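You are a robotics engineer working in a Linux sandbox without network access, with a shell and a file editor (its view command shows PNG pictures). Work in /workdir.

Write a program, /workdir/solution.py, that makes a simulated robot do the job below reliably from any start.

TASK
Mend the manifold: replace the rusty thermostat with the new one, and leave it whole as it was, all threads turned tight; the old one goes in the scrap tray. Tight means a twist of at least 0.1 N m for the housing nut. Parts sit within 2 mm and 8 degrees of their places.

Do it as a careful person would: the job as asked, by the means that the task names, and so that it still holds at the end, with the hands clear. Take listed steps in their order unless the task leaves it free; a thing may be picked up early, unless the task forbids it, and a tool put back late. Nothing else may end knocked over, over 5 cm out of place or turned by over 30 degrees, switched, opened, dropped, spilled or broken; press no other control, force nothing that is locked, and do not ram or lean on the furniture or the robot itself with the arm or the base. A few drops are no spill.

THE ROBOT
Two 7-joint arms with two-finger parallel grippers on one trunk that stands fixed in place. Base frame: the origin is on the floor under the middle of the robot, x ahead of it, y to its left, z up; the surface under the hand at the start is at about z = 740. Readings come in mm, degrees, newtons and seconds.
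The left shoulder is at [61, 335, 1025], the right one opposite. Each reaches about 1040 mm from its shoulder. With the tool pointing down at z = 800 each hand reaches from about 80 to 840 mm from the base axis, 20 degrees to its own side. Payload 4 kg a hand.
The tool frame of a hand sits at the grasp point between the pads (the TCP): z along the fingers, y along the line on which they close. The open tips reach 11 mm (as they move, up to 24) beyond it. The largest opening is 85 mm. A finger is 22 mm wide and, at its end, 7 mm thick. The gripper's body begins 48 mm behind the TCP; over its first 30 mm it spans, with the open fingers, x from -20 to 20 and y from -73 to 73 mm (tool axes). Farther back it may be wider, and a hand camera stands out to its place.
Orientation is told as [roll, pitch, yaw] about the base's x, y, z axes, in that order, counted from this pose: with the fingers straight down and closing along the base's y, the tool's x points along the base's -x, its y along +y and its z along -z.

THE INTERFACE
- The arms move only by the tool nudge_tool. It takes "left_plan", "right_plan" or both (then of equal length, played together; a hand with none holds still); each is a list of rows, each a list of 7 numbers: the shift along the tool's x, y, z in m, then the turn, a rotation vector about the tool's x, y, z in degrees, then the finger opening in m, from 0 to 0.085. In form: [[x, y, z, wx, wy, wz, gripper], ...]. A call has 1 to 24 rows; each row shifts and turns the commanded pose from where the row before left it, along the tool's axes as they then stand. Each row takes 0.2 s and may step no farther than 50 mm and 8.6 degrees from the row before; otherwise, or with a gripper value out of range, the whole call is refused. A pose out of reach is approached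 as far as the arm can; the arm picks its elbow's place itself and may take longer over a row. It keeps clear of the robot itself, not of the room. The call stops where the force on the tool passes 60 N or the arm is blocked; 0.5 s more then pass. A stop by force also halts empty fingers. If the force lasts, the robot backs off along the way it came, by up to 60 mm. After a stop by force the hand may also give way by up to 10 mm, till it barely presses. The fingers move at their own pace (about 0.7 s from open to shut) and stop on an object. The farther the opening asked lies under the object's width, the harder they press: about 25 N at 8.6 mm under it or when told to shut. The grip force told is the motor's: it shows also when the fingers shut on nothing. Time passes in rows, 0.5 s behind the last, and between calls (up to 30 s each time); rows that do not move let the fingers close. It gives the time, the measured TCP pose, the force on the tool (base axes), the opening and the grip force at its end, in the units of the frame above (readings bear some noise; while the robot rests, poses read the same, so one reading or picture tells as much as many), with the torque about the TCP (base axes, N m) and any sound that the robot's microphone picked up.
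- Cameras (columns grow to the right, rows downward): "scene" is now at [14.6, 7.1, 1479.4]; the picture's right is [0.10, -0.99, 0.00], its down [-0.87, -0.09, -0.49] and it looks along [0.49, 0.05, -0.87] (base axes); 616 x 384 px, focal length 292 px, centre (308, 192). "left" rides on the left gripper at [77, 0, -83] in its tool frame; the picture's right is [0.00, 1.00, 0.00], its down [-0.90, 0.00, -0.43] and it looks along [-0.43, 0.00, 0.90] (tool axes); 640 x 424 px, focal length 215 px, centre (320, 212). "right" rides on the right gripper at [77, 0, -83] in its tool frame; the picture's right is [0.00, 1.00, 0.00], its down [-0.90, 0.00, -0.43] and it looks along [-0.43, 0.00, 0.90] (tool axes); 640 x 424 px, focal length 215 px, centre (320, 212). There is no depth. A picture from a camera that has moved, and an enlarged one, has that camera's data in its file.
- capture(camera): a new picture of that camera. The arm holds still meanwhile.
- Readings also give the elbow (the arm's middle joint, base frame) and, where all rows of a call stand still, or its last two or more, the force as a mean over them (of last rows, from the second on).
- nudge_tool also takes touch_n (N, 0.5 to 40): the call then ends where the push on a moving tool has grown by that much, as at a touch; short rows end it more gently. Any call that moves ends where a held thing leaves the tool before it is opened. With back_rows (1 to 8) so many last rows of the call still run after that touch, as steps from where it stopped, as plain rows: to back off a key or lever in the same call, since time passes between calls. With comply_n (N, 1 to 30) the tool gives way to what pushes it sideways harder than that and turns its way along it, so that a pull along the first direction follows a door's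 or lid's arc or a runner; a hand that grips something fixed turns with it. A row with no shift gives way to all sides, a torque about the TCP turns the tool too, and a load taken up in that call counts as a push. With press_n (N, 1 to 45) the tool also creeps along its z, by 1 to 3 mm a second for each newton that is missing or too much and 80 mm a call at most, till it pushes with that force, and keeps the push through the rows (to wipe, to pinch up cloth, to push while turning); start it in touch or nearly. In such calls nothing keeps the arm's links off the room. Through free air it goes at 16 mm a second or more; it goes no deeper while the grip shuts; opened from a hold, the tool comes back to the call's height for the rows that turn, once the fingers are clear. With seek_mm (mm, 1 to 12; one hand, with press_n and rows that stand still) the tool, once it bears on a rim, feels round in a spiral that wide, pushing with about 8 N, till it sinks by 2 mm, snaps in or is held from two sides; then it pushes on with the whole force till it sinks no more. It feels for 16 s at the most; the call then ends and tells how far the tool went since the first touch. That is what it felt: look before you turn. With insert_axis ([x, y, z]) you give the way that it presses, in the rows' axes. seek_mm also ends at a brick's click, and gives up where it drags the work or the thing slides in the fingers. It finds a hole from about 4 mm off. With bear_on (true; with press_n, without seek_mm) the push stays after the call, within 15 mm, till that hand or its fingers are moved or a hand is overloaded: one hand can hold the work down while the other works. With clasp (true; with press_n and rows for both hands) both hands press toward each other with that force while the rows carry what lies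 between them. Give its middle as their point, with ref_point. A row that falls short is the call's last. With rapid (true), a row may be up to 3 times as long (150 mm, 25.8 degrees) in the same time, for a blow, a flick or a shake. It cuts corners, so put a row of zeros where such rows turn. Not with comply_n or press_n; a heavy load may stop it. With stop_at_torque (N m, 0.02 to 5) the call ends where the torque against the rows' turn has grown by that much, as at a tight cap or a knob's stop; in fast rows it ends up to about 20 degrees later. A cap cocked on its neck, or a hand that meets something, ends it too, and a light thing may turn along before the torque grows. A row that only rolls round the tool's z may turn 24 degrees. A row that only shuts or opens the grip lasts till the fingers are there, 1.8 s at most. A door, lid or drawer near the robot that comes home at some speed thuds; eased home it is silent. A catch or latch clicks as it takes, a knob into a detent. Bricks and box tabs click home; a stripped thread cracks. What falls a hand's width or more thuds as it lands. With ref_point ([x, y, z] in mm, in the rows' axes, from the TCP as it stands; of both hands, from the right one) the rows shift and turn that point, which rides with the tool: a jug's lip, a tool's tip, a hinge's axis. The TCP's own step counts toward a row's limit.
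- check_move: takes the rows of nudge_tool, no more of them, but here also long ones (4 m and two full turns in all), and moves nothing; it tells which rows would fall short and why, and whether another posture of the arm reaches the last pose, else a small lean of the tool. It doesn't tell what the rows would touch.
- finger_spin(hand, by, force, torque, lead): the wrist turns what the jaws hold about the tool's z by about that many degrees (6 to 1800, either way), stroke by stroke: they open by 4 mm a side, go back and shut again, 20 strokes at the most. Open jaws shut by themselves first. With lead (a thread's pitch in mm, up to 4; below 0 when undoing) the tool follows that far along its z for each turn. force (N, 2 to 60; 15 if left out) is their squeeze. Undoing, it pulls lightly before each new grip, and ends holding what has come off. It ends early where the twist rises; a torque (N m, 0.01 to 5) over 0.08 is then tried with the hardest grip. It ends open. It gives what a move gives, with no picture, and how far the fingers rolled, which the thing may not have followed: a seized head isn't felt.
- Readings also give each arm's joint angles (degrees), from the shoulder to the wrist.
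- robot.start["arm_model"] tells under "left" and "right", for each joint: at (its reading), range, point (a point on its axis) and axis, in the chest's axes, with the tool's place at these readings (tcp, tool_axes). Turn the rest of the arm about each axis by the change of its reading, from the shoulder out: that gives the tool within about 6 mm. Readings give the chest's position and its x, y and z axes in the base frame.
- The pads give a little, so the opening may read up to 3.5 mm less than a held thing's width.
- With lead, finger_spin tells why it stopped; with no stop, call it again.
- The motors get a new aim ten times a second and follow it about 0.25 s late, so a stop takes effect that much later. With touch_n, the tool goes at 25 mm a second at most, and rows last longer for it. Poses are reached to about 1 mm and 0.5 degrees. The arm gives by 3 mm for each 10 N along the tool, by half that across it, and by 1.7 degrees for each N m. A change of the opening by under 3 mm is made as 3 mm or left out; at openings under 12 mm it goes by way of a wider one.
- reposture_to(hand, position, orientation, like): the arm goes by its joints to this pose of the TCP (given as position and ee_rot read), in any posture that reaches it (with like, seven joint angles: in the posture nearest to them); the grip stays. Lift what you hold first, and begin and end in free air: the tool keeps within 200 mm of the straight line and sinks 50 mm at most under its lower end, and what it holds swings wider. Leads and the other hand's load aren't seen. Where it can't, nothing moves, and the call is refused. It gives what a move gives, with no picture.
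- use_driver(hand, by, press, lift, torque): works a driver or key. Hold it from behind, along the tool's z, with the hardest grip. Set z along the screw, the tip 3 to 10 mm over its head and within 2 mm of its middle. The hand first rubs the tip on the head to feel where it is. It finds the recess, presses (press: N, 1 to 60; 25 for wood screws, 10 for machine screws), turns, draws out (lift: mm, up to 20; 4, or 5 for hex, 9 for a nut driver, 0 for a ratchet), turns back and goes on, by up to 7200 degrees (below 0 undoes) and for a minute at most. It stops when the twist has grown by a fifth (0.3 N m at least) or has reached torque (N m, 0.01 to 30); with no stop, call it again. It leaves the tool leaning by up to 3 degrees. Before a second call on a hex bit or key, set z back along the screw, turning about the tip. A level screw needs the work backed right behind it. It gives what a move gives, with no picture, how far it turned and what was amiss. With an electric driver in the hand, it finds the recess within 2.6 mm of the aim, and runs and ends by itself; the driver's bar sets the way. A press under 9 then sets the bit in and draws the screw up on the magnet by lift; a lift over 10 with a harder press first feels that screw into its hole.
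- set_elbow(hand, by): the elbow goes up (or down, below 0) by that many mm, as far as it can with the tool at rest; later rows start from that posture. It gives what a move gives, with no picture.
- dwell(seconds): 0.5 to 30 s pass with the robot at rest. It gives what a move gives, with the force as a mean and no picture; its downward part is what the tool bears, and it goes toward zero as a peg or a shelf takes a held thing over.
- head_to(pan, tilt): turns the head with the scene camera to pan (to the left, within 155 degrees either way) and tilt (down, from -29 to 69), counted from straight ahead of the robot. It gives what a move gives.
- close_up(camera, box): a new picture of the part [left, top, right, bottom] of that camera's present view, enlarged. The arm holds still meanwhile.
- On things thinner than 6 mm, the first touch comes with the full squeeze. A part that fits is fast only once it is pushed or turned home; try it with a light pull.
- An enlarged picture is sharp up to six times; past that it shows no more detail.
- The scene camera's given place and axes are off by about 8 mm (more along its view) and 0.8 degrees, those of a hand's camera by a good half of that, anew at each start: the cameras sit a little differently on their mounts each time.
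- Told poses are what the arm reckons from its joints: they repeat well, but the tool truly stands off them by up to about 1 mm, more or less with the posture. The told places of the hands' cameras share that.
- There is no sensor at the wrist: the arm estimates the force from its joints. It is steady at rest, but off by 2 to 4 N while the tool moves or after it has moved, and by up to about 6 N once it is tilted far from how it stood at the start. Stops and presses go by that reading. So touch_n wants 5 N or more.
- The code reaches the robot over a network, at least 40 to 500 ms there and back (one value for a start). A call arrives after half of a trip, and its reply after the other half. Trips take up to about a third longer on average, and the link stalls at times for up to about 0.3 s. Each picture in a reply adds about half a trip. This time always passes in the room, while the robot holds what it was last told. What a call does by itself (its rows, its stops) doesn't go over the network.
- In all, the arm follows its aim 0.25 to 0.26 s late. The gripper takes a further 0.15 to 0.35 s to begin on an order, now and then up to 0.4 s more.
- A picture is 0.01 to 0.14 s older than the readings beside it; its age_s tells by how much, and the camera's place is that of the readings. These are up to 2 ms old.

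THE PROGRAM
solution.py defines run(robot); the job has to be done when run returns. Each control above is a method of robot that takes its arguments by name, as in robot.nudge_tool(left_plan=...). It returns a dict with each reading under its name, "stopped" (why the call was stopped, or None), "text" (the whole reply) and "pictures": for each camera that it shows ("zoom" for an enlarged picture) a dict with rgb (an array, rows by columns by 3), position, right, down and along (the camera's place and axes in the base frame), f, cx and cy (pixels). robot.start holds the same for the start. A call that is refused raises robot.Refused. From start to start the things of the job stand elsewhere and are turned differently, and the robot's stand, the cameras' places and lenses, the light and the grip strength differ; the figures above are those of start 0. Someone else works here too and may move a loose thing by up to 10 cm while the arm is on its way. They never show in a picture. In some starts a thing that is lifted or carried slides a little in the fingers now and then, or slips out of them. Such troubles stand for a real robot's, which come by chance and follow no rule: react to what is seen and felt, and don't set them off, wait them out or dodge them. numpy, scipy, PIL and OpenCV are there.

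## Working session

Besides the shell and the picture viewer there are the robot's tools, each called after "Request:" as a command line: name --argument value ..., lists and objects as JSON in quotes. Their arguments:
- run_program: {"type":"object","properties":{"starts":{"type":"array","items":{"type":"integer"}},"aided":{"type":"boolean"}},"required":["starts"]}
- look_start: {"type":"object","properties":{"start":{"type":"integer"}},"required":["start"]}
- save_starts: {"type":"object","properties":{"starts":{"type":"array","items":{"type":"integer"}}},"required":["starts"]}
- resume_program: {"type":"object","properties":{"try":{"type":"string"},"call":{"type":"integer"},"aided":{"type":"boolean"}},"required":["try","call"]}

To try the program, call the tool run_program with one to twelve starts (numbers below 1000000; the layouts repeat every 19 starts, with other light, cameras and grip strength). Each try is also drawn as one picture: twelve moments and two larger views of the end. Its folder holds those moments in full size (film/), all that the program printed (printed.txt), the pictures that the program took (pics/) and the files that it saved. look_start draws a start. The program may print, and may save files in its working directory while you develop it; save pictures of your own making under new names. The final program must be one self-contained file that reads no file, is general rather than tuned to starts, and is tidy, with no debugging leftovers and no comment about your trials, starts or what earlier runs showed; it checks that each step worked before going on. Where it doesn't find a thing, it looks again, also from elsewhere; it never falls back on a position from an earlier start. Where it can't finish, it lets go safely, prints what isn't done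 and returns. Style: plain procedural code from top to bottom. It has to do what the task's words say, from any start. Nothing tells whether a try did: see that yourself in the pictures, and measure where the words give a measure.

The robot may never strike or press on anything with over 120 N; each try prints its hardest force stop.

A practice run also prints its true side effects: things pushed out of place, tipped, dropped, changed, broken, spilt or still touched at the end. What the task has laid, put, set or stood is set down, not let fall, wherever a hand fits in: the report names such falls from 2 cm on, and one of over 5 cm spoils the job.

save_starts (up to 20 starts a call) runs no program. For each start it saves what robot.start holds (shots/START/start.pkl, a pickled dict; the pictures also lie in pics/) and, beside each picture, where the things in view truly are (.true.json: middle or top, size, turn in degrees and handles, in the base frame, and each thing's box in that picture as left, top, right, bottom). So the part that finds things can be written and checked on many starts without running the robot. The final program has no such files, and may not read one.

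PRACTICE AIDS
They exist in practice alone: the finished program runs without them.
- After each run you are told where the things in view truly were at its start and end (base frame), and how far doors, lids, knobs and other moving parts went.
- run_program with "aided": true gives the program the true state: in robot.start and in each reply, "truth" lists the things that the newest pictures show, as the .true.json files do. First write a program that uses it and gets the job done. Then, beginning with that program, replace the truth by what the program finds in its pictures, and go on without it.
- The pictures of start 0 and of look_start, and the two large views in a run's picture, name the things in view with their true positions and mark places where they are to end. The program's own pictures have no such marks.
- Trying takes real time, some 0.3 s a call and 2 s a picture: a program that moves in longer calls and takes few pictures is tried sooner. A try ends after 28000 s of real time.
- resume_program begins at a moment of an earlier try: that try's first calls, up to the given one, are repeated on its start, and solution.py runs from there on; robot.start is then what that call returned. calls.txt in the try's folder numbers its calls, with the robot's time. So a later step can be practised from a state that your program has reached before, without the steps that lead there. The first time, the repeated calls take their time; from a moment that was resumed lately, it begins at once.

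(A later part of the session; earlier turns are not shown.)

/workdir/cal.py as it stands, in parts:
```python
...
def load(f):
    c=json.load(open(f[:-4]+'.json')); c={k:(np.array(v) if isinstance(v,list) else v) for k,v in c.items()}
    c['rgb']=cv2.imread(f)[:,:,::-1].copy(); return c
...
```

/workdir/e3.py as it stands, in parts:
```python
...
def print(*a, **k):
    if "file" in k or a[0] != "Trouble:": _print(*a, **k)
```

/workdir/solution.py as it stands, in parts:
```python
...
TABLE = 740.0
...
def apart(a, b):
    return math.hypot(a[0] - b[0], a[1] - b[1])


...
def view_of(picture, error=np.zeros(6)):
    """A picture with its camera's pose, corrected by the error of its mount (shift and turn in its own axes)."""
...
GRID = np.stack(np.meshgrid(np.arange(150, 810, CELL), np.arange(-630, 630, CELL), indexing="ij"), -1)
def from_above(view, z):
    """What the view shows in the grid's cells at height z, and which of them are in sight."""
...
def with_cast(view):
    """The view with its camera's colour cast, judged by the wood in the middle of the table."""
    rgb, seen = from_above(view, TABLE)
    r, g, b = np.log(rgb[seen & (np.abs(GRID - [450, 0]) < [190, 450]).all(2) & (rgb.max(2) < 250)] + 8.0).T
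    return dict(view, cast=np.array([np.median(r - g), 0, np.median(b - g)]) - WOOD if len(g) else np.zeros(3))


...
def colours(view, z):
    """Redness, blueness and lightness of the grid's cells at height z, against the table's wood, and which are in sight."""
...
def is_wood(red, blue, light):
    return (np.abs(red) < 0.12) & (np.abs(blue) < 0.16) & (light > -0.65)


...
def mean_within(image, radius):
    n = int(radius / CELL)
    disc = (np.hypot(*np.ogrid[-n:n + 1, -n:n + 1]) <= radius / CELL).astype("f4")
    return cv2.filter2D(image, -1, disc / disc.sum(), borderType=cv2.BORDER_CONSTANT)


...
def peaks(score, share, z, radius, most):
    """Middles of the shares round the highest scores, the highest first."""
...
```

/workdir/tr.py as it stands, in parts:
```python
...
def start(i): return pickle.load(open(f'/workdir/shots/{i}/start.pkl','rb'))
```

View /workdir/mask.png

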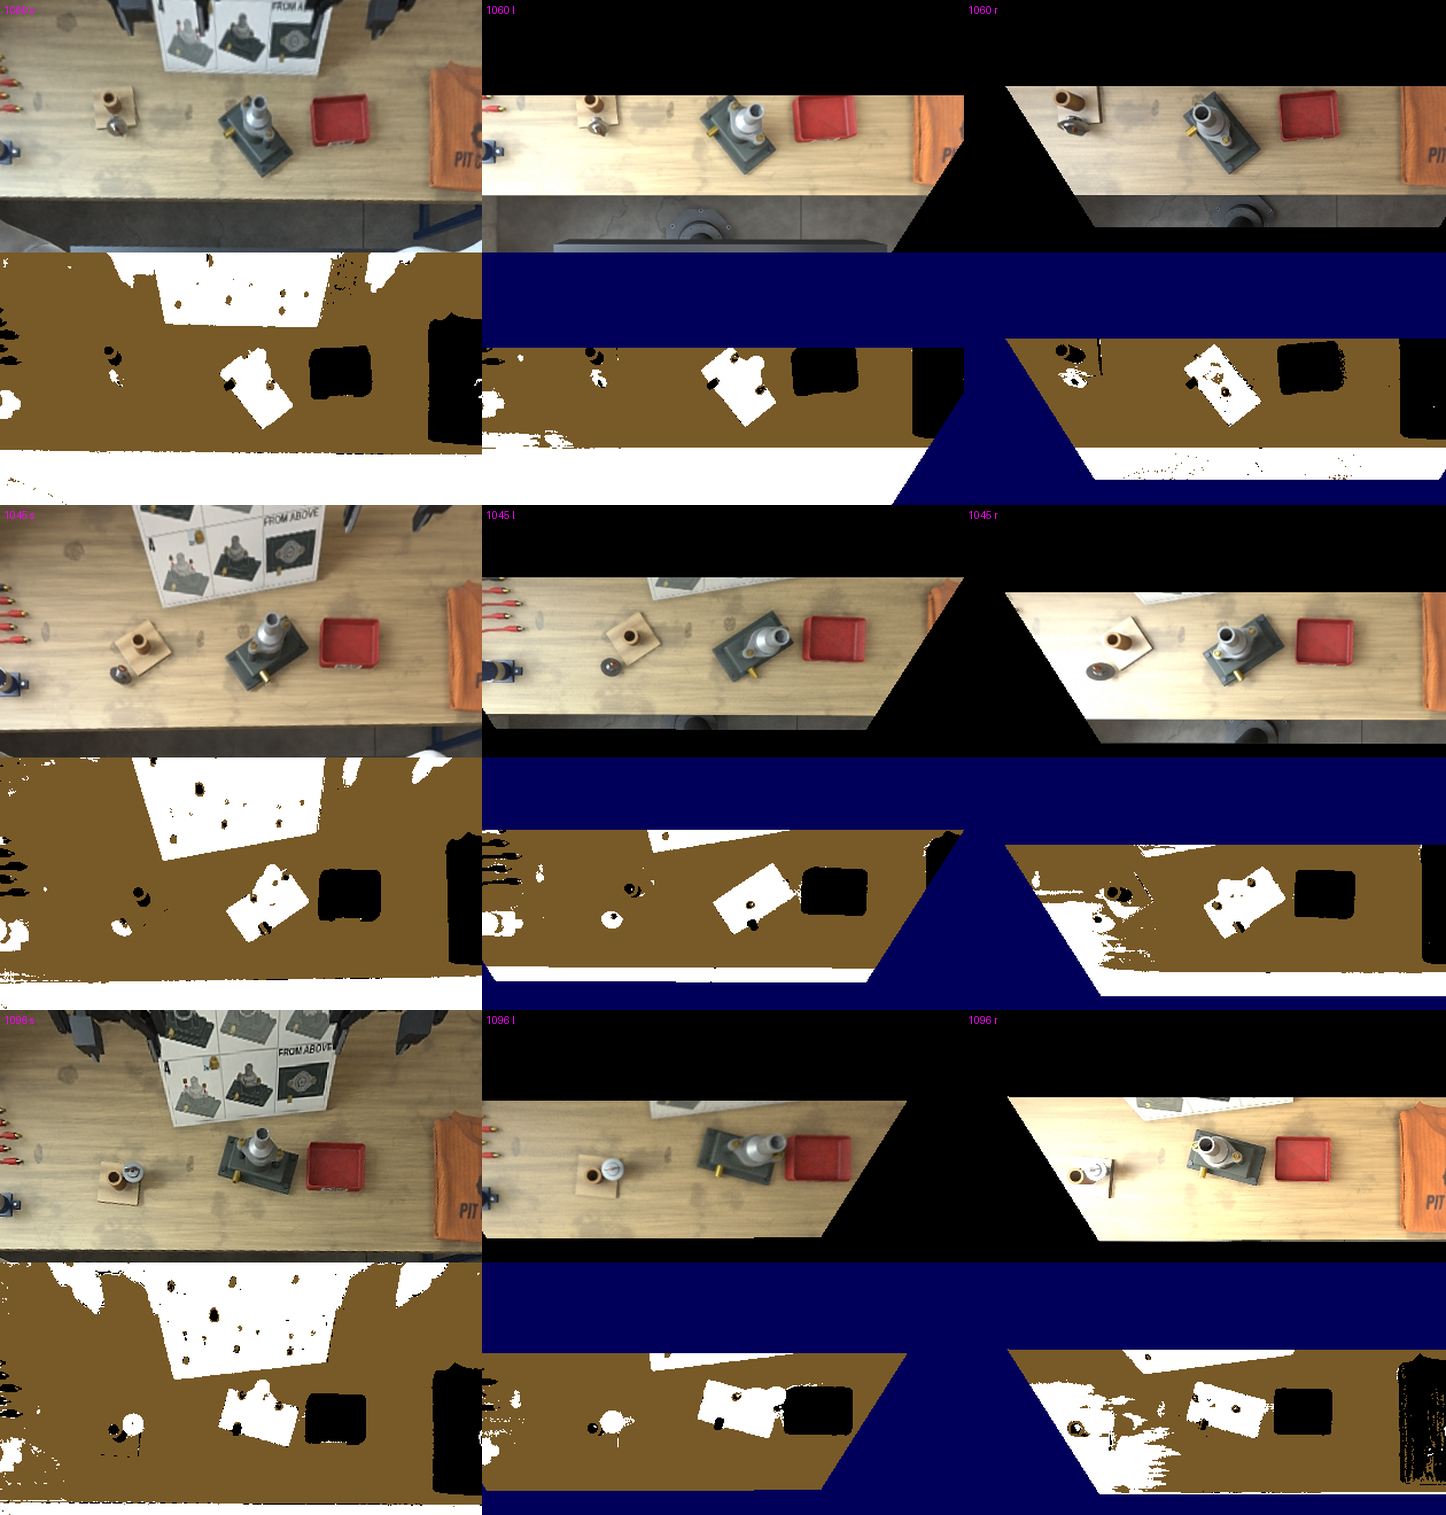

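```bash
cd /workdir && cat > steel.py <<'EOF'
import pickle,glob,json,sys,cv2,math
import numpy as np
import solution as S
from solution import GRID,mean_within,peaks,apart,TABLE
from multiprocessing import Pool
np.set_printoptions(precision=2,suppress=True,linewidth=200)
def tones(v,z):
    rgb,seen=S.from_above(v,z); t,_=S.colours(v,z); return (*t,rgb.min(2),rgb.max(2)),seen
V={
 'old':lambda r,b,l,lo,hi:((b>.13)|(l<-.5))&(r<.1)&(b>-.05),
 'glare':lambda r,b,l,lo,hi:((b>.13)|(l<-.5))&(r<.1)&(b>-.05)&(hi<249),
 'l.35':lambda r,b,l,lo,hi:((b>.13)|(l<-.35))&(r<.1)&(b>-.05)&(hi<249),
 'l.25':lambda r,b,l,lo,hi:((b>.13)|(l<-.25))&(r<.1)&(b>-.05)&(hi<249),
 'mix':lambda r,b,l,lo,hi:((b>.13)|(b-.3*l>.14))&(r<.1)&(b>-.05)&(hi<249),
 'mix2':lambda r,b,l,lo,hi:((b>.13)|(b-.3*l>.11))&(r<.1)&(b>-.05)&(hi<249),
}
def one(d):
    st=pickle.load(open(d+'/start.pkl','rb'))
    views=[]
    for c in ('scene','left','right'):
        v=S.view_of(st['pictures'][c])
        if c!='scene': v['fingers']=v['centre'][1]+.08*v['f']
        views.append(S.with_cast(v))
    T=None
    for c in ('scene','left','right'):
        j=json.load(open(f'{d}/pics/000_{c}.true.json'))
        for t in (j if isinstance(j,list) else j.get('things',[])):
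            if t['name']=='thermostat': T=np.array(t['centre'])
    ts=[tones(v,770) for v in views]; out={}
    area=(GRID[...,0]<680)
    for k,f in V.items():
        res=[]
        for sel in ((0,1,2),(0,),(1,),(2,)):
            cnt=np.maximum(sum(ts[i][1].astype(int) for i in sel),1)
            sh=(sum((f(*ts[i][0])&ts[i][1]).astype(int) for i in sel)/cnt).astype('f4')
            g=(sum(((S.is_wood(*ts[i][0][:3])|((ts[i][0][4]>248)&(k!='old')))&ts[i][1]).astype(int) for i in sel)/cnt).astype('f4')
            a=(mean_within(g,77)*77**2-mean_within(g,42)*42**2)/(77**2-42**2)
            sc=mean_within(sh,22)*a**3*area; near=np.linalg.norm(GRID-T[:2],axis=2)
            good,bad=sc[near<25].max(),sc[near>60].max()
            P=peaks(sc,sh,770,22,5); rank=next((i for i,p in enumerate(P) if apart(p,T)<30),9)
            res.append((rank,good/max(bad,1e-3)))
        out[k]=res
    return out
if __name__=='__main__':
    D=sorted(glob.glob('shots/*'))
    with Pool(2) as p: O=p.map(one,D)
    for k in V:
        a=np.array([o[k] for o in O])
        print(k.ljust(6),*[f"| {n}: miss1 {(a[:,i,0]>0).sum()} miss3 {(a[:,i,0]>2).sum()} ratio {np.percentile(a[:,i,1],[0,5,50])}" for i,n in enumerate(('all','scene','left','right'))],[D[i][6:] for i in np.flatnonzero(a[:,0,0]>0)])
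EOF
time OMP_NUM_THREADS=1 python3 steel.py
```

```text
old    | all: miss1 3 miss3 1 ratio [0.74 1.3  1.81] | scene: miss1 14 miss3 9 ratio [0.54 1.12 1.89] | left: miss1 8 miss3 3 ratio [0.02 1.22 2.  ] | right: miss1 90 miss3 73 ratio [0.   0.   1.15] ['1041', '1045', '15']
glare  | all: miss1 7 miss3 2 ratio [0.87 1.1  1.65] | scene: miss1 13 miss3 10 ratio [0.53 1.07 1.85] | left: miss1 13 miss3 4 ratio [0.02 0.82 1.73] | right: miss1 97 miss3 78 ratio [0.   0.   1.06] ['1028', '1041', '1066', '1085', '1094', '15', '2']
l.35   | all: miss1 14 miss3 0 ratio [0.62 0.95 1.54] | scene: miss1 7 miss3 5 ratio [0.83 1.17 1.77] | left: miss1 15 miss3 7 ratio [0.04 0.86 1.77] | right: miss1 92 miss3 78 ratio [0.   0.   1.08] ['1005', '1028', '1047', '1066', '1085', '1086', '1094', '1104', '1107', '1123', '1142', '13', '2', '31']
l.25   | all: miss1 80 miss3 18 ratio [0.5  0.61 1.09] | scene: miss1 51 miss3 11 ratio [0.65 0.85 1.32] | left: miss1 30 miss3 10 ratio [0.07 0.81 1.56] | right: miss1 101 miss3 77 ratio [0.   0.   1.07] ['0', '1001', '1005', '1007', '1009', '1012', '1013', '1017', '1019', '1020', '1023', '1025', '1028', '1030', '1031', '1034', '1038', '1039', '1043', '1044', '1047', '1048', '1050', '1051', '1054', '1055', '1057', '1062', '1063', '1066', '1067', '1069', '1070', '1072', '1075', '1076', '1077', '1085', '1086', '1087', '1088', '1089', '1094', '1095', '1104', '1105', '1107', '1108', '1114', '1115', '1119', '1123', '1124', '1126', '1133', '1134', '1142', '1143', '1145', '1150', '1152', '1157', '12', '13', '17', '2', '21', '22', '27', '29', '3', '31', '32', '33', '35', '37', '5', '6', '69', '8']
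mix    | all: miss1 7 miss3 0 ratio [0.87 1.09 1.62] | scene: miss1 3 miss3 3 ratio [1.01 1.36 1.8 ] | left: miss1 12 miss3 3 ratio [0.03 0.86 1.67] | right: miss1 91 miss3 78 ratio [0.  0.  1.1] ['1028', '1047', '1066', '1085', '1086', '1094', '2']
mix2   | all: miss1 17 miss3 1 ratio [0.63 0.93 1.48] | scene: miss1 4 miss3 3 ratio [0.93 1.22 1.71] | left: miss1 15 miss3 3 ratio [0.04 0.87 1.61] | right: miss1 98 miss3 83 ratio [0.   0.   1.11] ['1001', '1020', '1028', '1047', '1048', '1057', '1066', '1077', '1085', '1086', '1094', '1104', '1115', '1123', '2', '27', '8']
real	3m41.674s
user	7m4.389s
sys	0m4.668s
```

```bash
cd /workdir && ls && cat mk.sh final.sh && wc -l src/*.py && cat src/a_vision.py
```

```text
cal.py
cast.py
dv.py
e1.py
e2.py
e3.py
ends.png
exp.py
exp_dis.py
final.sh
final_030.py
firstlook.py
grain.py
lay.py
lib0.py
loadfit.py
loadfit2.py
loads.py
log.txt
m50.png
m50b.png
m69.png
mask.png
meas.py
mk.sh
mont.py
pics
pk.py
rep.py
rs.py
runs
seemask.py
shots
solution.py
src
src_v1
src_v2
src_v3
src_v4
src_v5
start0
steel.py
t1.py
t10.py
t11.py
t2.py
t3.py
t4.py
t40.py
t41.py
t42.py
t43.py
t5.py
t6.py
t7.py
t8.py
t9.py
tmp
tr.py
x1.py
x2.py
#!/bin/bash
cd /workdir && cat src/a_vision.py src/b_motion.py src/c_job.py src/d_dev.py $1 > solution.py && python3 -c "import solution"
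#!/bin/bash
cd /workdir && cat src/a_vision.py src/b_motion.py src/c_job.py | grep -v '#DEV$' > solution.py && python3 -c "import solution"
  422 src/a_vision.py
  254 src/b_motion.py
  747 src/c_job.py
   25 src/d_dev.py
 1448 total
"""Replace the rusty thermostat of the water manifold with the new one.

Lengths are in mm and angles in degrees. A pose is a pair (place, rotation matrix) in the base frame.
"""
import itertools
import math

import cv2
import numpy as np
from scipy.optimize import least_squares
from scipy.spatial.transform import Rotation

UP = np.array([0.0, 0.0, 1.0])
TABLE = 740.0
RANDOM = np.random.default_rng(0)


# ---------------------------------------------------------------- geometry

def unit(v):
    v = np.asarray(v, float)
    return v / (np.linalg.norm(v, axis=-1, keepdims=True) + 1e-12)


def turn(vector):
    """Rotation matrix (or matrices) of rotation vectors."""
    return Rotation.from_rotvec(np.array(vector, float), degrees=True).as_matrix()


def turn_vector(rotation):
    return Rotation.from_matrix(rotation).as_rotvec(degrees=True)


def spin(angle):
    return turn(np.multiply.outer(angle, UP))


def bearing(v):
    return math.degrees(math.atan2(v[1], v[0]))


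def wrap(angle, period=360.0):
    return (angle + period / 2) % period - period / 2


def tilt_of(axis):
    return math.degrees(math.acos(np.clip(axis[2], -1, 1)))


def leaning(axis):
    """The smallest rotation that takes the vertical onto this axis."""
    return turn(unit(np.cross(UP, axis) + [1e-9, 0, 0]) * tilt_of(axis))


def heading(rotation):
    """The way in which a lying part's top points; for one on its head, a way in which it can tip."""
    return bearing(rotation[:, 2 if tilt_of(rotation[:, 2]) < 165 else 1])


def apart(a, b):
    return math.hypot(a[0] - b[0], a[1] - b[1])


def at_height(place, z):
    return np.array([place[0], place[1], z])


def compose(a, b):
    return a[0] + a[1] @ b[0], a[1] @ b[1]


def inverse(pose):
    return -pose[0] @ pose[1], pose[1].T


def upright(rotation):
    return leaning(rotation[:, 2]).T @ rotation


def twins(rotation, symmetry):
    """The rotations in which a part that repeats after so many degrees looks the same."""
    return rotation @ spin(np.arange(0.0, 360, symmetry))


def twin_nearest(pose, rotation, symmetry):
    return pose[0], max(twins(pose[1], symmetry), key=lambda twin: twin[:, 0] @ rotation[:, 0])


# ---------------------------------------------------------------- the parts

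def ring(radius, z, x=0.0):
    """Points and tangents of a circular edge."""
    a = np.linspace(0, 2 * np.pi, int(16 + 1.6 * radius), endpoint=False)
    return np.c_[x + radius * np.cos(a), radius * np.sin(a), z + 0 * a, -np.sin(a), np.cos(a), 0 * a]


def outline(corners):
    """Points and tangents of straight edges."""
    rows = []
    for a, b in zip(np.array(corners[:-1], float), np.array(corners[1:], float)):
        n = math.ceil(np.linalg.norm(b - a) / 2)
        rows += [[*(a + (b - a) * (i + 0.5) / n), *unit(b - a)] for i in range(n)]
    return np.array(rows)


def shape(round_edges, other_edges, solids):
    """Edges round the part's z axis, its other edges, and the cylinders (radius, from z, to z, at x) that hide what lies behind them."""
    return {"round": np.vstack(round_edges), "edges": np.vstack(round_edges + other_edges), "solids": np.array(solids, float)}


STUDS = (-47.0, 47.0)
BRIDGE = [(-20.5, 7.6), (-14.8, 20.3), (-12, 23.2), (-8, 24.7), (8, 24.7), (12, 23.2), (14.8, 20.3), (20.5, 7.6)]
HEXAGON = [(7.5 * math.cos(k * math.pi / 3), 7.5 * math.sin(k * math.pi / 3)) for k in range(7)]

THERMOSTAT_SHAPE = shape(
    [ring(27, 0), ring(27, 2.5), ring(17, 2.5), ring(15, 6), ring(13, -21), ring(13, -23), ring(7, -23), ring(6, -28)],
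    [outline([(x, y, z) for x, z in BRIDGE]) for y in (-1, 1)],
    [(27, 0, 2.5, 0), (15, 2.5, 6, 0), (3.5, 6, 20, 0), (12, -14, -7, 0), (13, -23, -21, 0), (7, -27, -23, 0)])
HOUSING_SHAPE = shape(
    [ring(13, 66), ring(16.5, 66), ring(16.4, 34), ring(28.5, 22), ring(35, 0)],
    [ring(12.5, 10, x) for x in STUDS] + [ring(5.6, 10, x) for x in STUDS],
    [(16.4, 34, 66, 0), (17.5, 63, 64, 0), (22, 22, 28, 0), (28.5, 10, 22, 0), (35, 0, 10, 0)]
    + [(r, 0, 10, x * share) for x in STUDS for r, share in ((12.5, 1), (20, 0.6))])
SEAT_SHAPE = shape(
    [ring(36, 0), ring(28.6, 0)],
    [ring(12.5, 0, x) for x in STUDS] + [ring(3, 19.2, x) for x in STUDS],
    [(4, 0, 18, x) for x in STUDS])
STUD_SHAPE = shape(
    [ring(3, 19.2), ring(5.6, 10), ring(12.5, 10)],
    [ring(4, 18.2)],
    [(4, 10, 18.2, 0)])
NUT_SHAPE = shape(
    [ring(4.3, 11), ring(4.3, 0), ring(8.5, 0), ring(8.5, 2)],
    [outline([(x, y, 11) for x, y in HEXAGON])] + [outline([(x, y, 2), (x, y, 11)]) for x, y in HEXAGON[:6]],
    [(6.7, 0, 11, 0), (8.5, 0, 2, 0)])


# ---------------------------------------------------------------- pictures

def view_of(picture, error=np.zeros(6)):
    """A picture with its camera's pose, corrected by the error of its mount (shift and turn in its own axes)."""
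    u, _, vt = np.linalg.svd(np.stack([picture["right"], picture["down"], picture["along"]], 1))
    axes = u @ vt
    return {"rgb": np.asarray(picture["rgb"], np.uint8), "f": picture["f"],
            "centre": np.array([picture["cx"], picture["cy"]]) - 0.5,
            "at": picture["position"] + axes @ error[:3], "axes": axes @ turn(error[3:])}


def project(view, points):
    d = (points - view["at"]) @ view["axes"]
    return d[..., :2] / np.maximum(d[..., 2:], 1.0) * view["f"] + view["centre"]


# ---------------------------------------------------------------- finding things by their colour

WOOD = np.array([0.115, 0.0, -0.215])  # logarithms of the table's red, green and blue, against its green
CELL = 3.0
GRID = np.stack(np.meshgrid(np.arange(150, 810, CELL), np.arange(-630, 630, CELL), indexing="ij"), -1)


def from_above(view, z):
    """What the view shows in the grid's cells at height z, and which of them are in sight."""
    points = np.dstack([GRID, np.full(GRID.shape[:2], z)])
    pixels = project(view, points).astype("f4")
    rows, columns = view["rgb"].shape[:2]
    seen = ((pixels > 1) & (pixels < [columns - 2, rows - 2])).all(2) & ((points - view["at"]) @ view["axes"][:, 2] > 1)
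    return cv2.remap(view["rgb"], pixels, None, cv2.INTER_LINEAR), seen & (pixels[..., 1] < view.get("fingers", rows))


def with_cast(view):
    """The view with its camera's colour cast, judged by the wood in the middle of the table."""
    rgb, seen = from_above(view, TABLE)
    r, g, b = np.log(rgb[seen & (np.abs(GRID - [450, 0]) < [190, 450]).all(2) & (rgb.max(2) < 250)] + 8.0).T
    return dict(view, cast=np.array([np.median(r - g), 0, np.median(b - g)]) - WOOD if len(g) else np.zeros(3))


def channels(view, rgb):
    """Logarithms of these pixels' red, green and blue, without the camera's colour cast."""
    return (np.log(rgb + 8.0) - view["cast"]).transpose(2, 0, 1)


def colours(view, z):
    """Redness, blueness and lightness of the grid's cells at height z, against the table's wood, and which are in sight."""
    rgb, seen = from_above(view, z)
    r, g, b = channels(view, rgb)
    tones = np.stack([r - g, b - g, g])
    warm = seen & (r - b > 0.15) & (r - g < 0.45)
    tones -= np.median(tones[:, warm], axis=1)[:, None, None] if warm.any() else 0
    bleached_wood = (rgb[..., 0] > 248) & (g - b > 0.05) & (g - b < 0.45)
    return tones * ~bleached_wood, seen


def is_wood(red, blue, light):
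    return (np.abs(red) < 0.12) & (np.abs(blue) < 0.16) & (light > -0.65)


def is_dark_green(red, blue, light):
    return (red < -0.06) & (blue > 0.05) & (light < -0.3)


def is_red(red, blue, light):
    return (red > 0.45) & (blue > -0.05)


def is_steel(red, blue, light):
    return ((blue > 0.13) | (light < -0.5)) & (red < 0.1) & (blue > -0.05)


def is_white(red, blue, light):
    return (blue > 0.13) & (light > -0.2)


def is_brass(red, blue, light):
    return (blue < -0.22) & (red < 0.25)


def is_brown(red, blue, light):
    return (red > 0.12) & (red < 0.5) & (light < -0.4)


def looks_rusty(view, place):
    """Whether a close view shows rust round this place."""
    u, v = project(view, place).astype(int)
    n = int(12 * view["f"] / np.linalg.norm(view["at"] - place))
    r, g, _ = channels(view, view["rgb"][max(v - n, 0):max(v + n, 0), max(u - n, 0):max(u + n, 0)])
    return r.size > 0 and np.median(r - g) > 0.22


def brass_near(view, place, but):
    """The brass patch of a close view that is nearest to a place, leaving out the convex things with these corners.

    Gives a point on the line of sight to it and the view without its other edges, or None.
    """
    r, g, b = channels(view, cv2.GaussianBlur(view["rgb"], (0, 0), 1.5))
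    mask = cv2.dilate(((g - b > 0.5) & (g - b > 1.8 * (r - g))).astype("u1"), np.ones((9, 9), "u1"))
    for corners in but:
        cv2.fillConvexPoly(mask, cv2.convexHull(project(view, corners).astype("i4")), 0)
    count, labels, sizes, middles = cv2.connectedComponentsWithStats(mask)
    distance = np.linalg.norm(place - view["at"])
    large = [k for k in range(1, count) if sizes[k, cv2.CC_STAT_AREA] * (distance / view["f"]) ** 2 > 70]
    if not large:
        return None
    k = min(large, key=lambda k: np.linalg.norm(middles[k] - project(view, place)))
    sight = unit(view["axes"] @ [*(middles[k] - view["centre"]), view["f"]])
    return view["at"] + sight * distance, dict(view, mask=labels == k)


def share_of(views, colour, z):
    """For each cell, the share of the views that show it in this colour."""
    hits = count = 0
    for view in views:
        tones, seen = colours(view, z)
        hits, count = hits + (colour(*tones) & seen), count + seen
    return (hits / np.maximum(count, 1)).astype("f4")


def mean_within(image, radius):
    n = int(radius / CELL)
    disc = (np.hypot(*np.ogrid[-n:n + 1, -n:n + 1]) <= radius / CELL).astype("f4")
    return cv2.filter2D(image, -1, disc / disc.sum(), borderType=cv2.BORDER_CONSTANT)


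def distance_to(mask):
    return cv2.distanceTransform(np.pad(~mask, 1).astype("u1"), cv2.DIST_L2, 5)[1:-1, 1:-1] * CELL


def read_off(image, places):
    """The values of an image of the grid at these places (rows by columns by x, y)."""
    cells = ((places - GRID[0, 0]) / CELL).astype("f4")
    return cv2.remap(image.astype("f4"), cells[..., 1], cells[..., 0], cv2.INTER_NEAREST)


def peaks(score, share, z, radius, most):
    """Middles of the shares round the highest scores, the highest first."""
    found = []
    while len(found) < most and score.max() > 0.005:
        middle = GRID.reshape(-1, 2)[score.argmax()]
        score = score * (np.linalg.norm(GRID - middle, axis=2) >= 2 * radius + 10)
        for _ in range(3):
            weight = (share * (np.linalg.norm(GRID - middle, axis=2) < 1.6 * radius))[..., None]
            middle = (GRID * weight).sum((0, 1)) / weight.sum()
        found.append(at_height(middle, z))
    return found


def patches(views, colour, z, radius, most=4, grounds=(is_wood,)):
    """Middles of the patches of this colour and about this radius that lie on such ground, the likeliest first."""
    share = share_of(views, colour, z)
    ground = sum(share_of(views, each, z) for each in grounds)
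    inner, outer = radius + 20, radius + 55
    around = (mean_within(ground, outer) * outer ** 2 - mean_within(ground, inner) * inner ** 2) / (outer ** 2 - inner ** 2)
    return peaks(mean_within(share, radius) * around ** 3, share, z, radius, most)


def changes(before, after, z, radius):
    """Middles of the patches of about this radius in which two views from one camera differ, the likeliest first."""
    (old, seen), (new, _) = colours(before, z), colours(after, z)
    share = (seen & (np.linalg.norm(cv2.blur((new - old).transpose(1, 2, 0), (2, 2)) * [2, 2, 1], axis=2) > 0.3)).astype("f4")
    return peaks(mean_within(share, radius) - mean_within(share, 3 * radius) - 0.1, share, z, radius, 4)


# ---------------------------------------------------------------- finding poses by edges

BINS = 12
EVERY_WAY = np.array([[math.sqrt(1 - z * z) * math.cos(2.4 * k), math.sqrt(1 - z * z) * math.sin(2.4 * k), z]
                      for k, z in enumerate(np.linspace(1, -1, 220))])


def edge_distances(view):
    """For each direction, every pixel's distance to the nearest edge that runs that way."""
    if "edges" not in view:
        image = cv2.GaussianBlur(np.sqrt(view["rgb"].astype("f4") + 6), (0, 0), 1.3)
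        gx, gy = cv2.Sobel(image, cv2.CV_32F, 1, 0), cv2.Sobel(image, cv2.CV_32F, 0, 1)
        gain = 100 / max(0.12, float(np.median(np.hypot(gx, gy).max(2))))
        edge = cv2.Canny(*[(g * gain).clip(-2e4, 2e4).astype("i2") for g in (gx, gy)], 220, 400, L2gradient=True) > 0
        edge &= view.get("mask", True)
        across = np.arctan2(2 * (gx * gy).sum(2), (gx * gx - gy * gy).sum(2)) / 2
        way = (across / np.pi + 0.5) * BINS
        maps = np.stack([cv2.distanceTransform((~edge | (np.abs(wrap(way - k, BINS)) > 1.3)).astype("u1"), cv2.DIST_L2, 5)
                         for k in range(BINS)]).clip(0, 1e3)
        maps[:, [0, -1]] = maps[:, :, [0, -1]] = 1e3
        view["edges"] = maps
    return view["edges"]


def seen_edges(model, eye):
    """The model's edge points that are not hidden from an eye at this place in its frame."""
    radius, bottom, top, middle = model["solids"].T
    x, y, z = model["edges"].T[:3, :, None]
    dx, dy, dz = unit(eye - model["edges"][:, :3]).T[..., None]
    ends = (bottom + 0.05 - z) / (dz + 1e-9), (top - 0.05 - z) / (dz + 1e-9)
    enter, leave = np.maximum(np.minimum(*ends), 0), np.maximum(*ends)
    nearest = np.clip(((middle - x) * dx - y * dy) / (dx * dx + dy * dy + 1e-9), enter, leave)
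    return model["edges"][~((enter < leave) & (np.hypot(x - middle + nearest * dx, y + nearest * dy) < radius - 0.05)).any(1)]


def match(model, views, places, rotations, blur):
    """How well the model's edges lie on the pictures' edges (0 to 1), for each of many similar poses."""
    total = 0
    for view in views:
        maps = edge_distances(view)
        edges = seen_edges(model, (view["at"] - places.mean(0)) @ rotations[0]).astype("f4")
        to_camera = (rotations.transpose(0, 2, 1) @ view["axes"]).astype("f4")
        point = edges[:, :3] @ to_camera + ((places - view["at"]) @ view["axes"]).astype("f4")[:, None]
        along = edges[:, 3:] @ to_camera
        depth = np.maximum(point[..., 2], 1)
        x, y = point[..., 0] / depth, point[..., 1] / depth
        way = np.arctan2(along[..., 1] - y * along[..., 2], along[..., 0] - x * along[..., 2])
        k = np.rint(way * (BINS / np.pi)).astype(int) % BINS
        u = np.rint(x * view["f"] + view["centre"][0]).astype(int).clip(0, maps.shape[2] - 1)
        v = np.rint(y * view["f"] + view["centre"][1]).astype(int).clip(0, maps.shape[1] - 1)
        off = maps[k, v, u] / np.maximum(blur * view["f"] / depth, 1.2)
        total = total + (1 / (1 + off * off)).mean(1)
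    return total / len(views)


def best_first(fits):
    return sorted(fits, key=lambda fit: -fit[0])


def refine(model, views, pose, shift, twist, line=np.zeros(3), rounds=14):
    """Shrinking random search round a pose, with this spread along and about the model's axes and along a line.

    Gives (score, pose).
    """
    place, rotation = pose
    spread = np.r_[np.ones(3) * shift, np.ones(3) * twist, 1]
    for size in np.geomspace(1, 0.06 / spread[:3].max(), rounds):
        step = RANDOM.normal(size=(160, 7)) * spread * size * (RANDOM.random((160, 7)) < 0.6)
        step[0] = 0
        shifts = step[:, :3] @ rotation.T + step[:, 6:] * line
        score = match(model, views, place + shifts, rotation @ turn(step[:, 3:6]), max(0.25, 0.6 * spread[:3].max() * size))
        best = np.argsort(-score)[:4]
        place, rotation = place + shifts[best].mean(0), rotation @ turn(step[best, 3:6].mean(0))
    return float(match(model, views, place[None], rotation[None], 0.3)[0]), (place, rotation)


def search(model, views, middles, reach, axes=(UP,), lean=0.0, middle=0.0):
    """The best pose with the model's middle within a level reach of a row of places, and its z axis within about lean of one of these axes."""
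    step = 0.6 + np.hypot(*model["round"][:, :2].T).max() / 8
    steps = np.arange(-int(reach / step), int(reach / step) + 1) * step
    places = (np.stack(np.meshgrid(steps, steps, 0), -1) + middles).reshape(-1, 3)
    line = (middles[-1] - middles[0]) / len(middles)
    body = dict(model, edges=model["round"][::2])
    seeds = []
    for axis in axes:
        score = match(body, views, places - axis * middle, leaning(axis)[None], 0.7 * step)
        seeds += [(score[i], (places[i] - axis * middle, leaning(axis))) for i in np.argsort(-score)[:max(2, 24 // len(axes))]]
    shift = np.array([1, 1, len(middles) > 1]) * step / 2
    seeds = [refine(body, views, pose, shift, [lean, lean, 0], line, 8) for _, pose in best_first(seeds)[:40]]
    fits = []
    for _, (place, rotation) in best_first(seeds)[:8]:
        rolls = rotation @ spin(np.arange(0, 180, 3.0))
        score = [match(model, views, place[None], roll[None], 0.3 * step)[0] for roll in rolls]
        fits.append(refine(model, views, (place, rolls[np.argmax(score)]), shift / 2, [lean / 3, lean / 3, 2], line / 2))
    return best_first(fits)[0]


def along_sight(view, place, heights):
    """The points at these heights on the line of sight to a place."""
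    sight = place - view["at"]
    return place + np.outer(heights - place[2], sight / sight[2])


def mount_error(pictures, error, pose):
    """The camera's error and the upright housing's pose that agree best with pictures of it from several sides."""
    for _ in range(2):
        marks = []
        for picture in pictures:
            view = view_of(picture, error)
            _, (place, rotation) = best_first(refine(HOUSING_SHAPE, [view], pose, shift, 1.0) for shift in (0.5, 2, 4, 6))[0]
            points = seen_edges(HOUSING_SHAPE, (view["at"] - place) @ rotation)[::4, :3]
            marks.append((picture, points, project(view, place + points @ rotation.T)))

        def misfit(x):
            place, rotation = at_height(x[6:8], pose[0][2]), spin(x[8])
            return np.concatenate([(project(view_of(picture, x[:6]), place + points @ rotation.T) - pixels).ravel()
                                   for picture, points, pixels in marks] + [x[:3] / 4, x[3:6] * 2])

        x = least_squares(misfit, np.r_[error, pose[0][:2], bearing(pose[1][:, 0])], loss="soft_l1").x
        error, pose = x[:6], (at_height(x[6:8], pose[0][2]), spin(x[8]))
    return error, pose
```

```bash
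cd /workdir && cat src/b_motion.py
```

```text
# ---------------------------------------------------------------- moving the arms

FINGERS_DOWN = np.diag([-1.0, 1.0, -1.0])
SIDE = {"left": 1, "right": -1}
OTHER = {"left": "right", "right": "left"}
REACH = 690  # from the shoulder, with the fingers down
CLEAR = TABLE + 185  # a hand and its load pass over everything on the table at this height
ELBOW_UP = [-18, 0, 0, 100, 0, 80, 0]
STATE = {}


class Trouble(Exception):
    """A step has not worked."""


class Missing(Trouble):
    """This hand cannot see or reach a part."""

    def __init__(self, part, why):
        super().__init__(f"the {part['name']} is {why}")
        self.part = part


def call(control, **arguments):
    try:
        reply = getattr(STATE["robot"], control)(**arguments)
    except STATE["robot"].Refused as refusal:
        raise Trouble(f"{control} was refused ({refusal})")
    STATE["reading"].update(reply)
    return reply


def tool_pose(hand):
    angles = STATE["reading"][hand + "_ee_rot"]
    rotation = Rotation.from_euler("xyz", angles, degrees=True).as_matrix() @ FINGERS_DOWN
    return np.array(STATE["reading"][hand + "_position"], float), rotation


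def width(hand):
    return STATE["reading"][hand + "_width"]


def downward(place, yaw):
    return np.array(place, float), spin(yaw) @ FINGERS_DOWN


def yaw_of(tool):
    return bearing(tool[1][:, 1]) - 90


def raised(pose, by):
    return pose[0] + UP * by, pose[1]


def rows_between(start, end, opening, step):
    """Rows of a straight move, rounded as the robot rounds them, and the pose that they lead to."""
    (place, rotation), twist = start, turn_vector(start[1].T @ end[1])
    length = np.linalg.norm(end[0] - place)
    count = max(1, math.ceil(np.linalg.norm(twist) / 22))
    only_roll = math.hypot(*twist[:2]) < 0.15 and length < 1.2 * count
    if not only_roll:
        count = max(1, math.ceil(np.linalg.norm(twist) / 8), math.ceil(length / step))
    rows = []
    for share in np.arange(1, count + 1) / count:
        shift = np.round((start[0] + (end[0] - start[0]) * share - place) @ rotation, 1)
        swing = np.round(turn_vector(rotation.T @ start[1] @ turn(twist * share)), 1) * (UP if only_roll else 1)
        rows.append([*(shift / 1000).tolist(), *swing.tolist(), opening / 1000])
        place, rotation = place + rotation @ shift, rotation @ turn(swing)
    return rows, (place, rotation)


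def move(hand, *stops, step=40.0, touch=None):
    """Go through the stops, each a pose or an opening of the jaws. Tells whether a touch ended the move."""
    start = aim = STATE["aim"][hand]
    rows = []
    for stop in stops:
        if np.isscalar(stop):
            STATE["jaws"][hand] = min(stop, 85)
            rows.append([0, 0, 0, 0, 0, 0, STATE["jaws"][hand] / 1000])
        else:
            more, aim = rows_between(aim, stop, STATE["jaws"][hand], step)
            rows += more
    for first in range(0, len(rows), 24):
        reply = call("nudge_tool", **{hand + "_plan": rows[first:first + 24]}, **({"touch_n": touch} if touch else {}))
        short = any("out of reach" in key for key in reply)
        if reply["stopped"] or short:
            break
    touched = "changed by as much as was asked" in (reply["stopped"] or "")
    if touched:
        way = unit(aim[0] - start[0])
        aim = start[0] + way * ((tool_pose(hand)[0] - start[0]) @ way), aim[1]
    elif reply["stopped"] or short:
        aim = tool_pose(hand)
    STATE["aim"][hand] = aim
    if reply.get("heard") or short or (reply["stopped"] and not touched): log(hand, "NOTE", reply.get("heard"), reply["stopped"], [v for k, v in reply.items() if "out of reach" in k])  #DEV
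    load = STATE["load"][hand]
    if load and width(hand) < load["width"] - 4:
        STATE["dropped"].add(load["part"]["name"])
        forget_load(hand)
        raise Trouble(f"the {load['part']['name']} slipped out of the fingers")
    if short or (reply["stopped"] and not touched):
        STATE["cramped"] = short
        raise Trouble(f"the {hand} arm did not get there ({reply['stopped'] or 'out of reach'})")
    return touched


def load_pose(hand):
    return compose(tool_pose(hand), STATE["load"][hand]["pose"])


def forget_load(hand):
    """Note where the hand's load has left it."""
    load = STATE["load"][hand]
    if load:
        part, place = load["part"], middle_of(load["part"], load_pose(hand))
        STATE["near"][part["name"]] = place if place[2] < TABLE + 110 else at_height(place, TABLE + part["size"])
    STATE["load"][hand] = None


def shoulder(hand):
    return np.array(STATE["robot"].start["arm_model"][hand]["point"][1])[:2]


def wrist_for(hand, tool):
    """The last joint's likely angle at this pose, and the turn about the vertical that keeps it farthest from its ends."""
    now = STATE["aim"][hand]
    swing = wrap(bearing(tool[0][:2] - shoulder(hand)) - bearing(now[0][:2] - shoulder(hand)))
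    unturned = STATE["reading"][hand + "_joint angles"][6] + SIDE[hand] * swing
    angle = wrap(unturned - SIDE[hand] * (yaw_of(tool) - yaw_of(now)))
    return angle, SIDE[hand] * (unturned - angle)


def strain(hand, tool):
    """How ill a tool pose suits the wrist and the arm's length."""
    angle, by = wrist_for(hand, tool)
    stretch = apart(tool[0] - 300 * tool[1][:, 2], shoulder(hand))
    return max(abs(angle), 70) + 0.1 * abs(by) + 3 * max(stretch - REACH, 250 - stretch, 0)


def easy_yaw(hand, place):
    """The yaw that puts the wrist in the middle of its range over this place."""
    return SIDE[hand] * wrist_for(hand, downward(place, 0))[0]


def fly(hand, tool, opening=None):
    """Up, over and down to a pose in free air."""
    now = STATE["aim"][hand]
    by = wrist_for(hand, tool)[1]
    if apart(now[0], tool[0]) < 10 and abs(by) < 20:
        stops = [tool]
    else:
        up, over = (at_height(place, max(place[2], CLEAR)) for place in (now[0], tool[0]))
        stops = [(up, now[1])] if up[2] > now[0][2] else []
        stops += [downward(up + (over - up) * share, yaw_of(now) + by * share) for share in (0.5, 1)] + [tool]
    move(hand, *stops, *([] if opening in (None, STATE["jaws"][hand]) else [opening]))
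    place, rotation = tool_pose(hand)
    if np.linalg.norm(place - tool[0]) > 1.2: log(hand, "drift", place - tool[0], turn_vector(rotation @ tool[1].T))  #DEV
    if np.linalg.norm(place - tool[0]) > 2 or np.linalg.norm(turn_vector(rotation.T @ tool[1])) > 1:
        log(hand, "resync", place - tool[0], turn_vector(rotation @ tool[1].T))  #DEV
        STATE["aim"][hand] = place, rotation


def home_of(hand):
    return np.array([380.0, 440 * SIDE[hand], TABLE + 330])


def unwind(hand):
    """Go home by the joints, into a posture with the elbow up and every joint far from its ends."""
    yaw = wrap(bearing(home_of(hand)[:2] - shoulder(hand)) + 180)
    call("reposture_to", hand=hand, position=home_of(hand).tolist(), orientation=[0, 0, yaw], like=ELBOW_UP)
    STATE["aim"][hand] = tool_pose(hand)
    log(hand, "repostured", tool_pose(hand)[0], STATE["reading"]["stopped"])  #DEV


def go_home(hand):
    """Take the hand out of the way, to its own side."""
    fly(hand, downward(home_of(hand), easy_yaw(hand, home_of(hand))))
    if abs(STATE["reading"][hand + "_joint angles"][2]) > 40:
        unwind(hand)


# ---------------------------------------------------------------- looking with the hands

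def wide_view(hand):
    return dict(STATE["lens"][hand], **view_of(call("capture", camera=hand)["pictures"][hand], STATE["error"][hand]))


def close_up(hand, place, radius):
    """An enlarged picture round a place, taken once the arm has settled."""
    call("dwell", seconds=0.5)
    (tool, rotation), lens = tool_pose(hand), STATE["lens"][hand]
    view = dict(lens, at=tool + rotation @ lens["at"], axes=rotation @ lens["axes"])
    size = np.array(lens["rgb"].shape[1::-1])
    half = size * min(0.5, radius * view["f"] / max((place - view["at"]) @ view["axes"][:, 2], 1) / size[1])
    middle = np.clip(project(view, place), half, size - half)
    box = [round(float(x)) for x in (*(middle - half), *(middle + half))]
    return call("close_up", camera=hand, box=box)["pictures"]["zoom"]


def look(hand, place, radius):
    return dict(view_of(close_up(hand, place, radius), STATE["error"][hand]), cast=STATE["lens"][hand]["cast"])


def hover(hand, place, yaw=None, height=CLEAR, back=0.0):
    """Bring the hand over a place, as near as it reaches; with back, the camera rather than the fingers."""
    yaw = easy_yaw(hand, place) if yaw is None else yaw
    tool, rotation = downward(at_height(place, height), yaw)
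    arm = (tool - rotation[:, 0] * back)[:2] - shoulder(hand)
    farthest = REACH - 0.6 * max(height - CLEAR, 0)
    fly(hand, (at_height(shoulder(hand) + unit(arm) * np.clip(np.linalg.norm(arm), 270, farthest), height), rotation))


def off_leaflet():
    """For each cell of the grid, the distance to the upright leaflet, which no hand may come near."""
    return distance_to(mean_within(share_of(STATE["table"], is_white, TABLE), 20) > 0.8)


def overview():
    """Send both hands home and add a view from the head to those of this step."""
    for hand in SIDE:
        go_home(hand)
    call("dwell", seconds=0.5)
    picture = call("capture", camera="scene")["pictures"]["scene"]
    STATE["overviews"].append(dict(STATE["table"][0], rgb=np.asarray(picture["rgb"], np.uint8)))


def likely_places(hand, colour, z, radius, near, sift=None):
    """Places to look for a thing: where it should be, then patches of its colour seen from there and from elsewhere.

    With sift, which picks places by the shape that lies there, they may also be on the manifold or in the tray,
    and whatever has changed on the table during this step is looked at first.
    """
    def approachable(places):
        return [place for place in places if apart(place, shoulder(hand)) < REACH + 70 and read_off(room, place[None, None, :2]) > 20]

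    if near is not None:
        yield near
    room = off_leaflet()
    if sift:
        overview()
        log(hand, "changes", changes(STATE["overviews"][0], STATE["overviews"][-1], z, radius))  #DEV
        for place in approachable(changes(STATE["overviews"][0], STATE["overviews"][-1], z, radius)):
            hover(hand, place, height=CLEAR + 40)
            yield from sift([place], 22)
    grounds = (is_wood, is_dark_green, is_red) if sift else (is_wood,)
    for lookout in ([] if near is None else [near]) + [(x, y * SIDE[hand]) for y in (150, 380, -80) for x in (360, 500)]:
        yaw = easy_yaw(hand, lookout)
        for by in (0, -75, 75):
            hover(hand, lookout, yaw + by, TABLE + 320)
            places = approachable(patches([wide_view(hand)], colour, z, radius, 4, grounds))
            log(hand, "lookout", lookout, by, places)  #DEV
            yield from approachable(sift(places)) if sift else places
```

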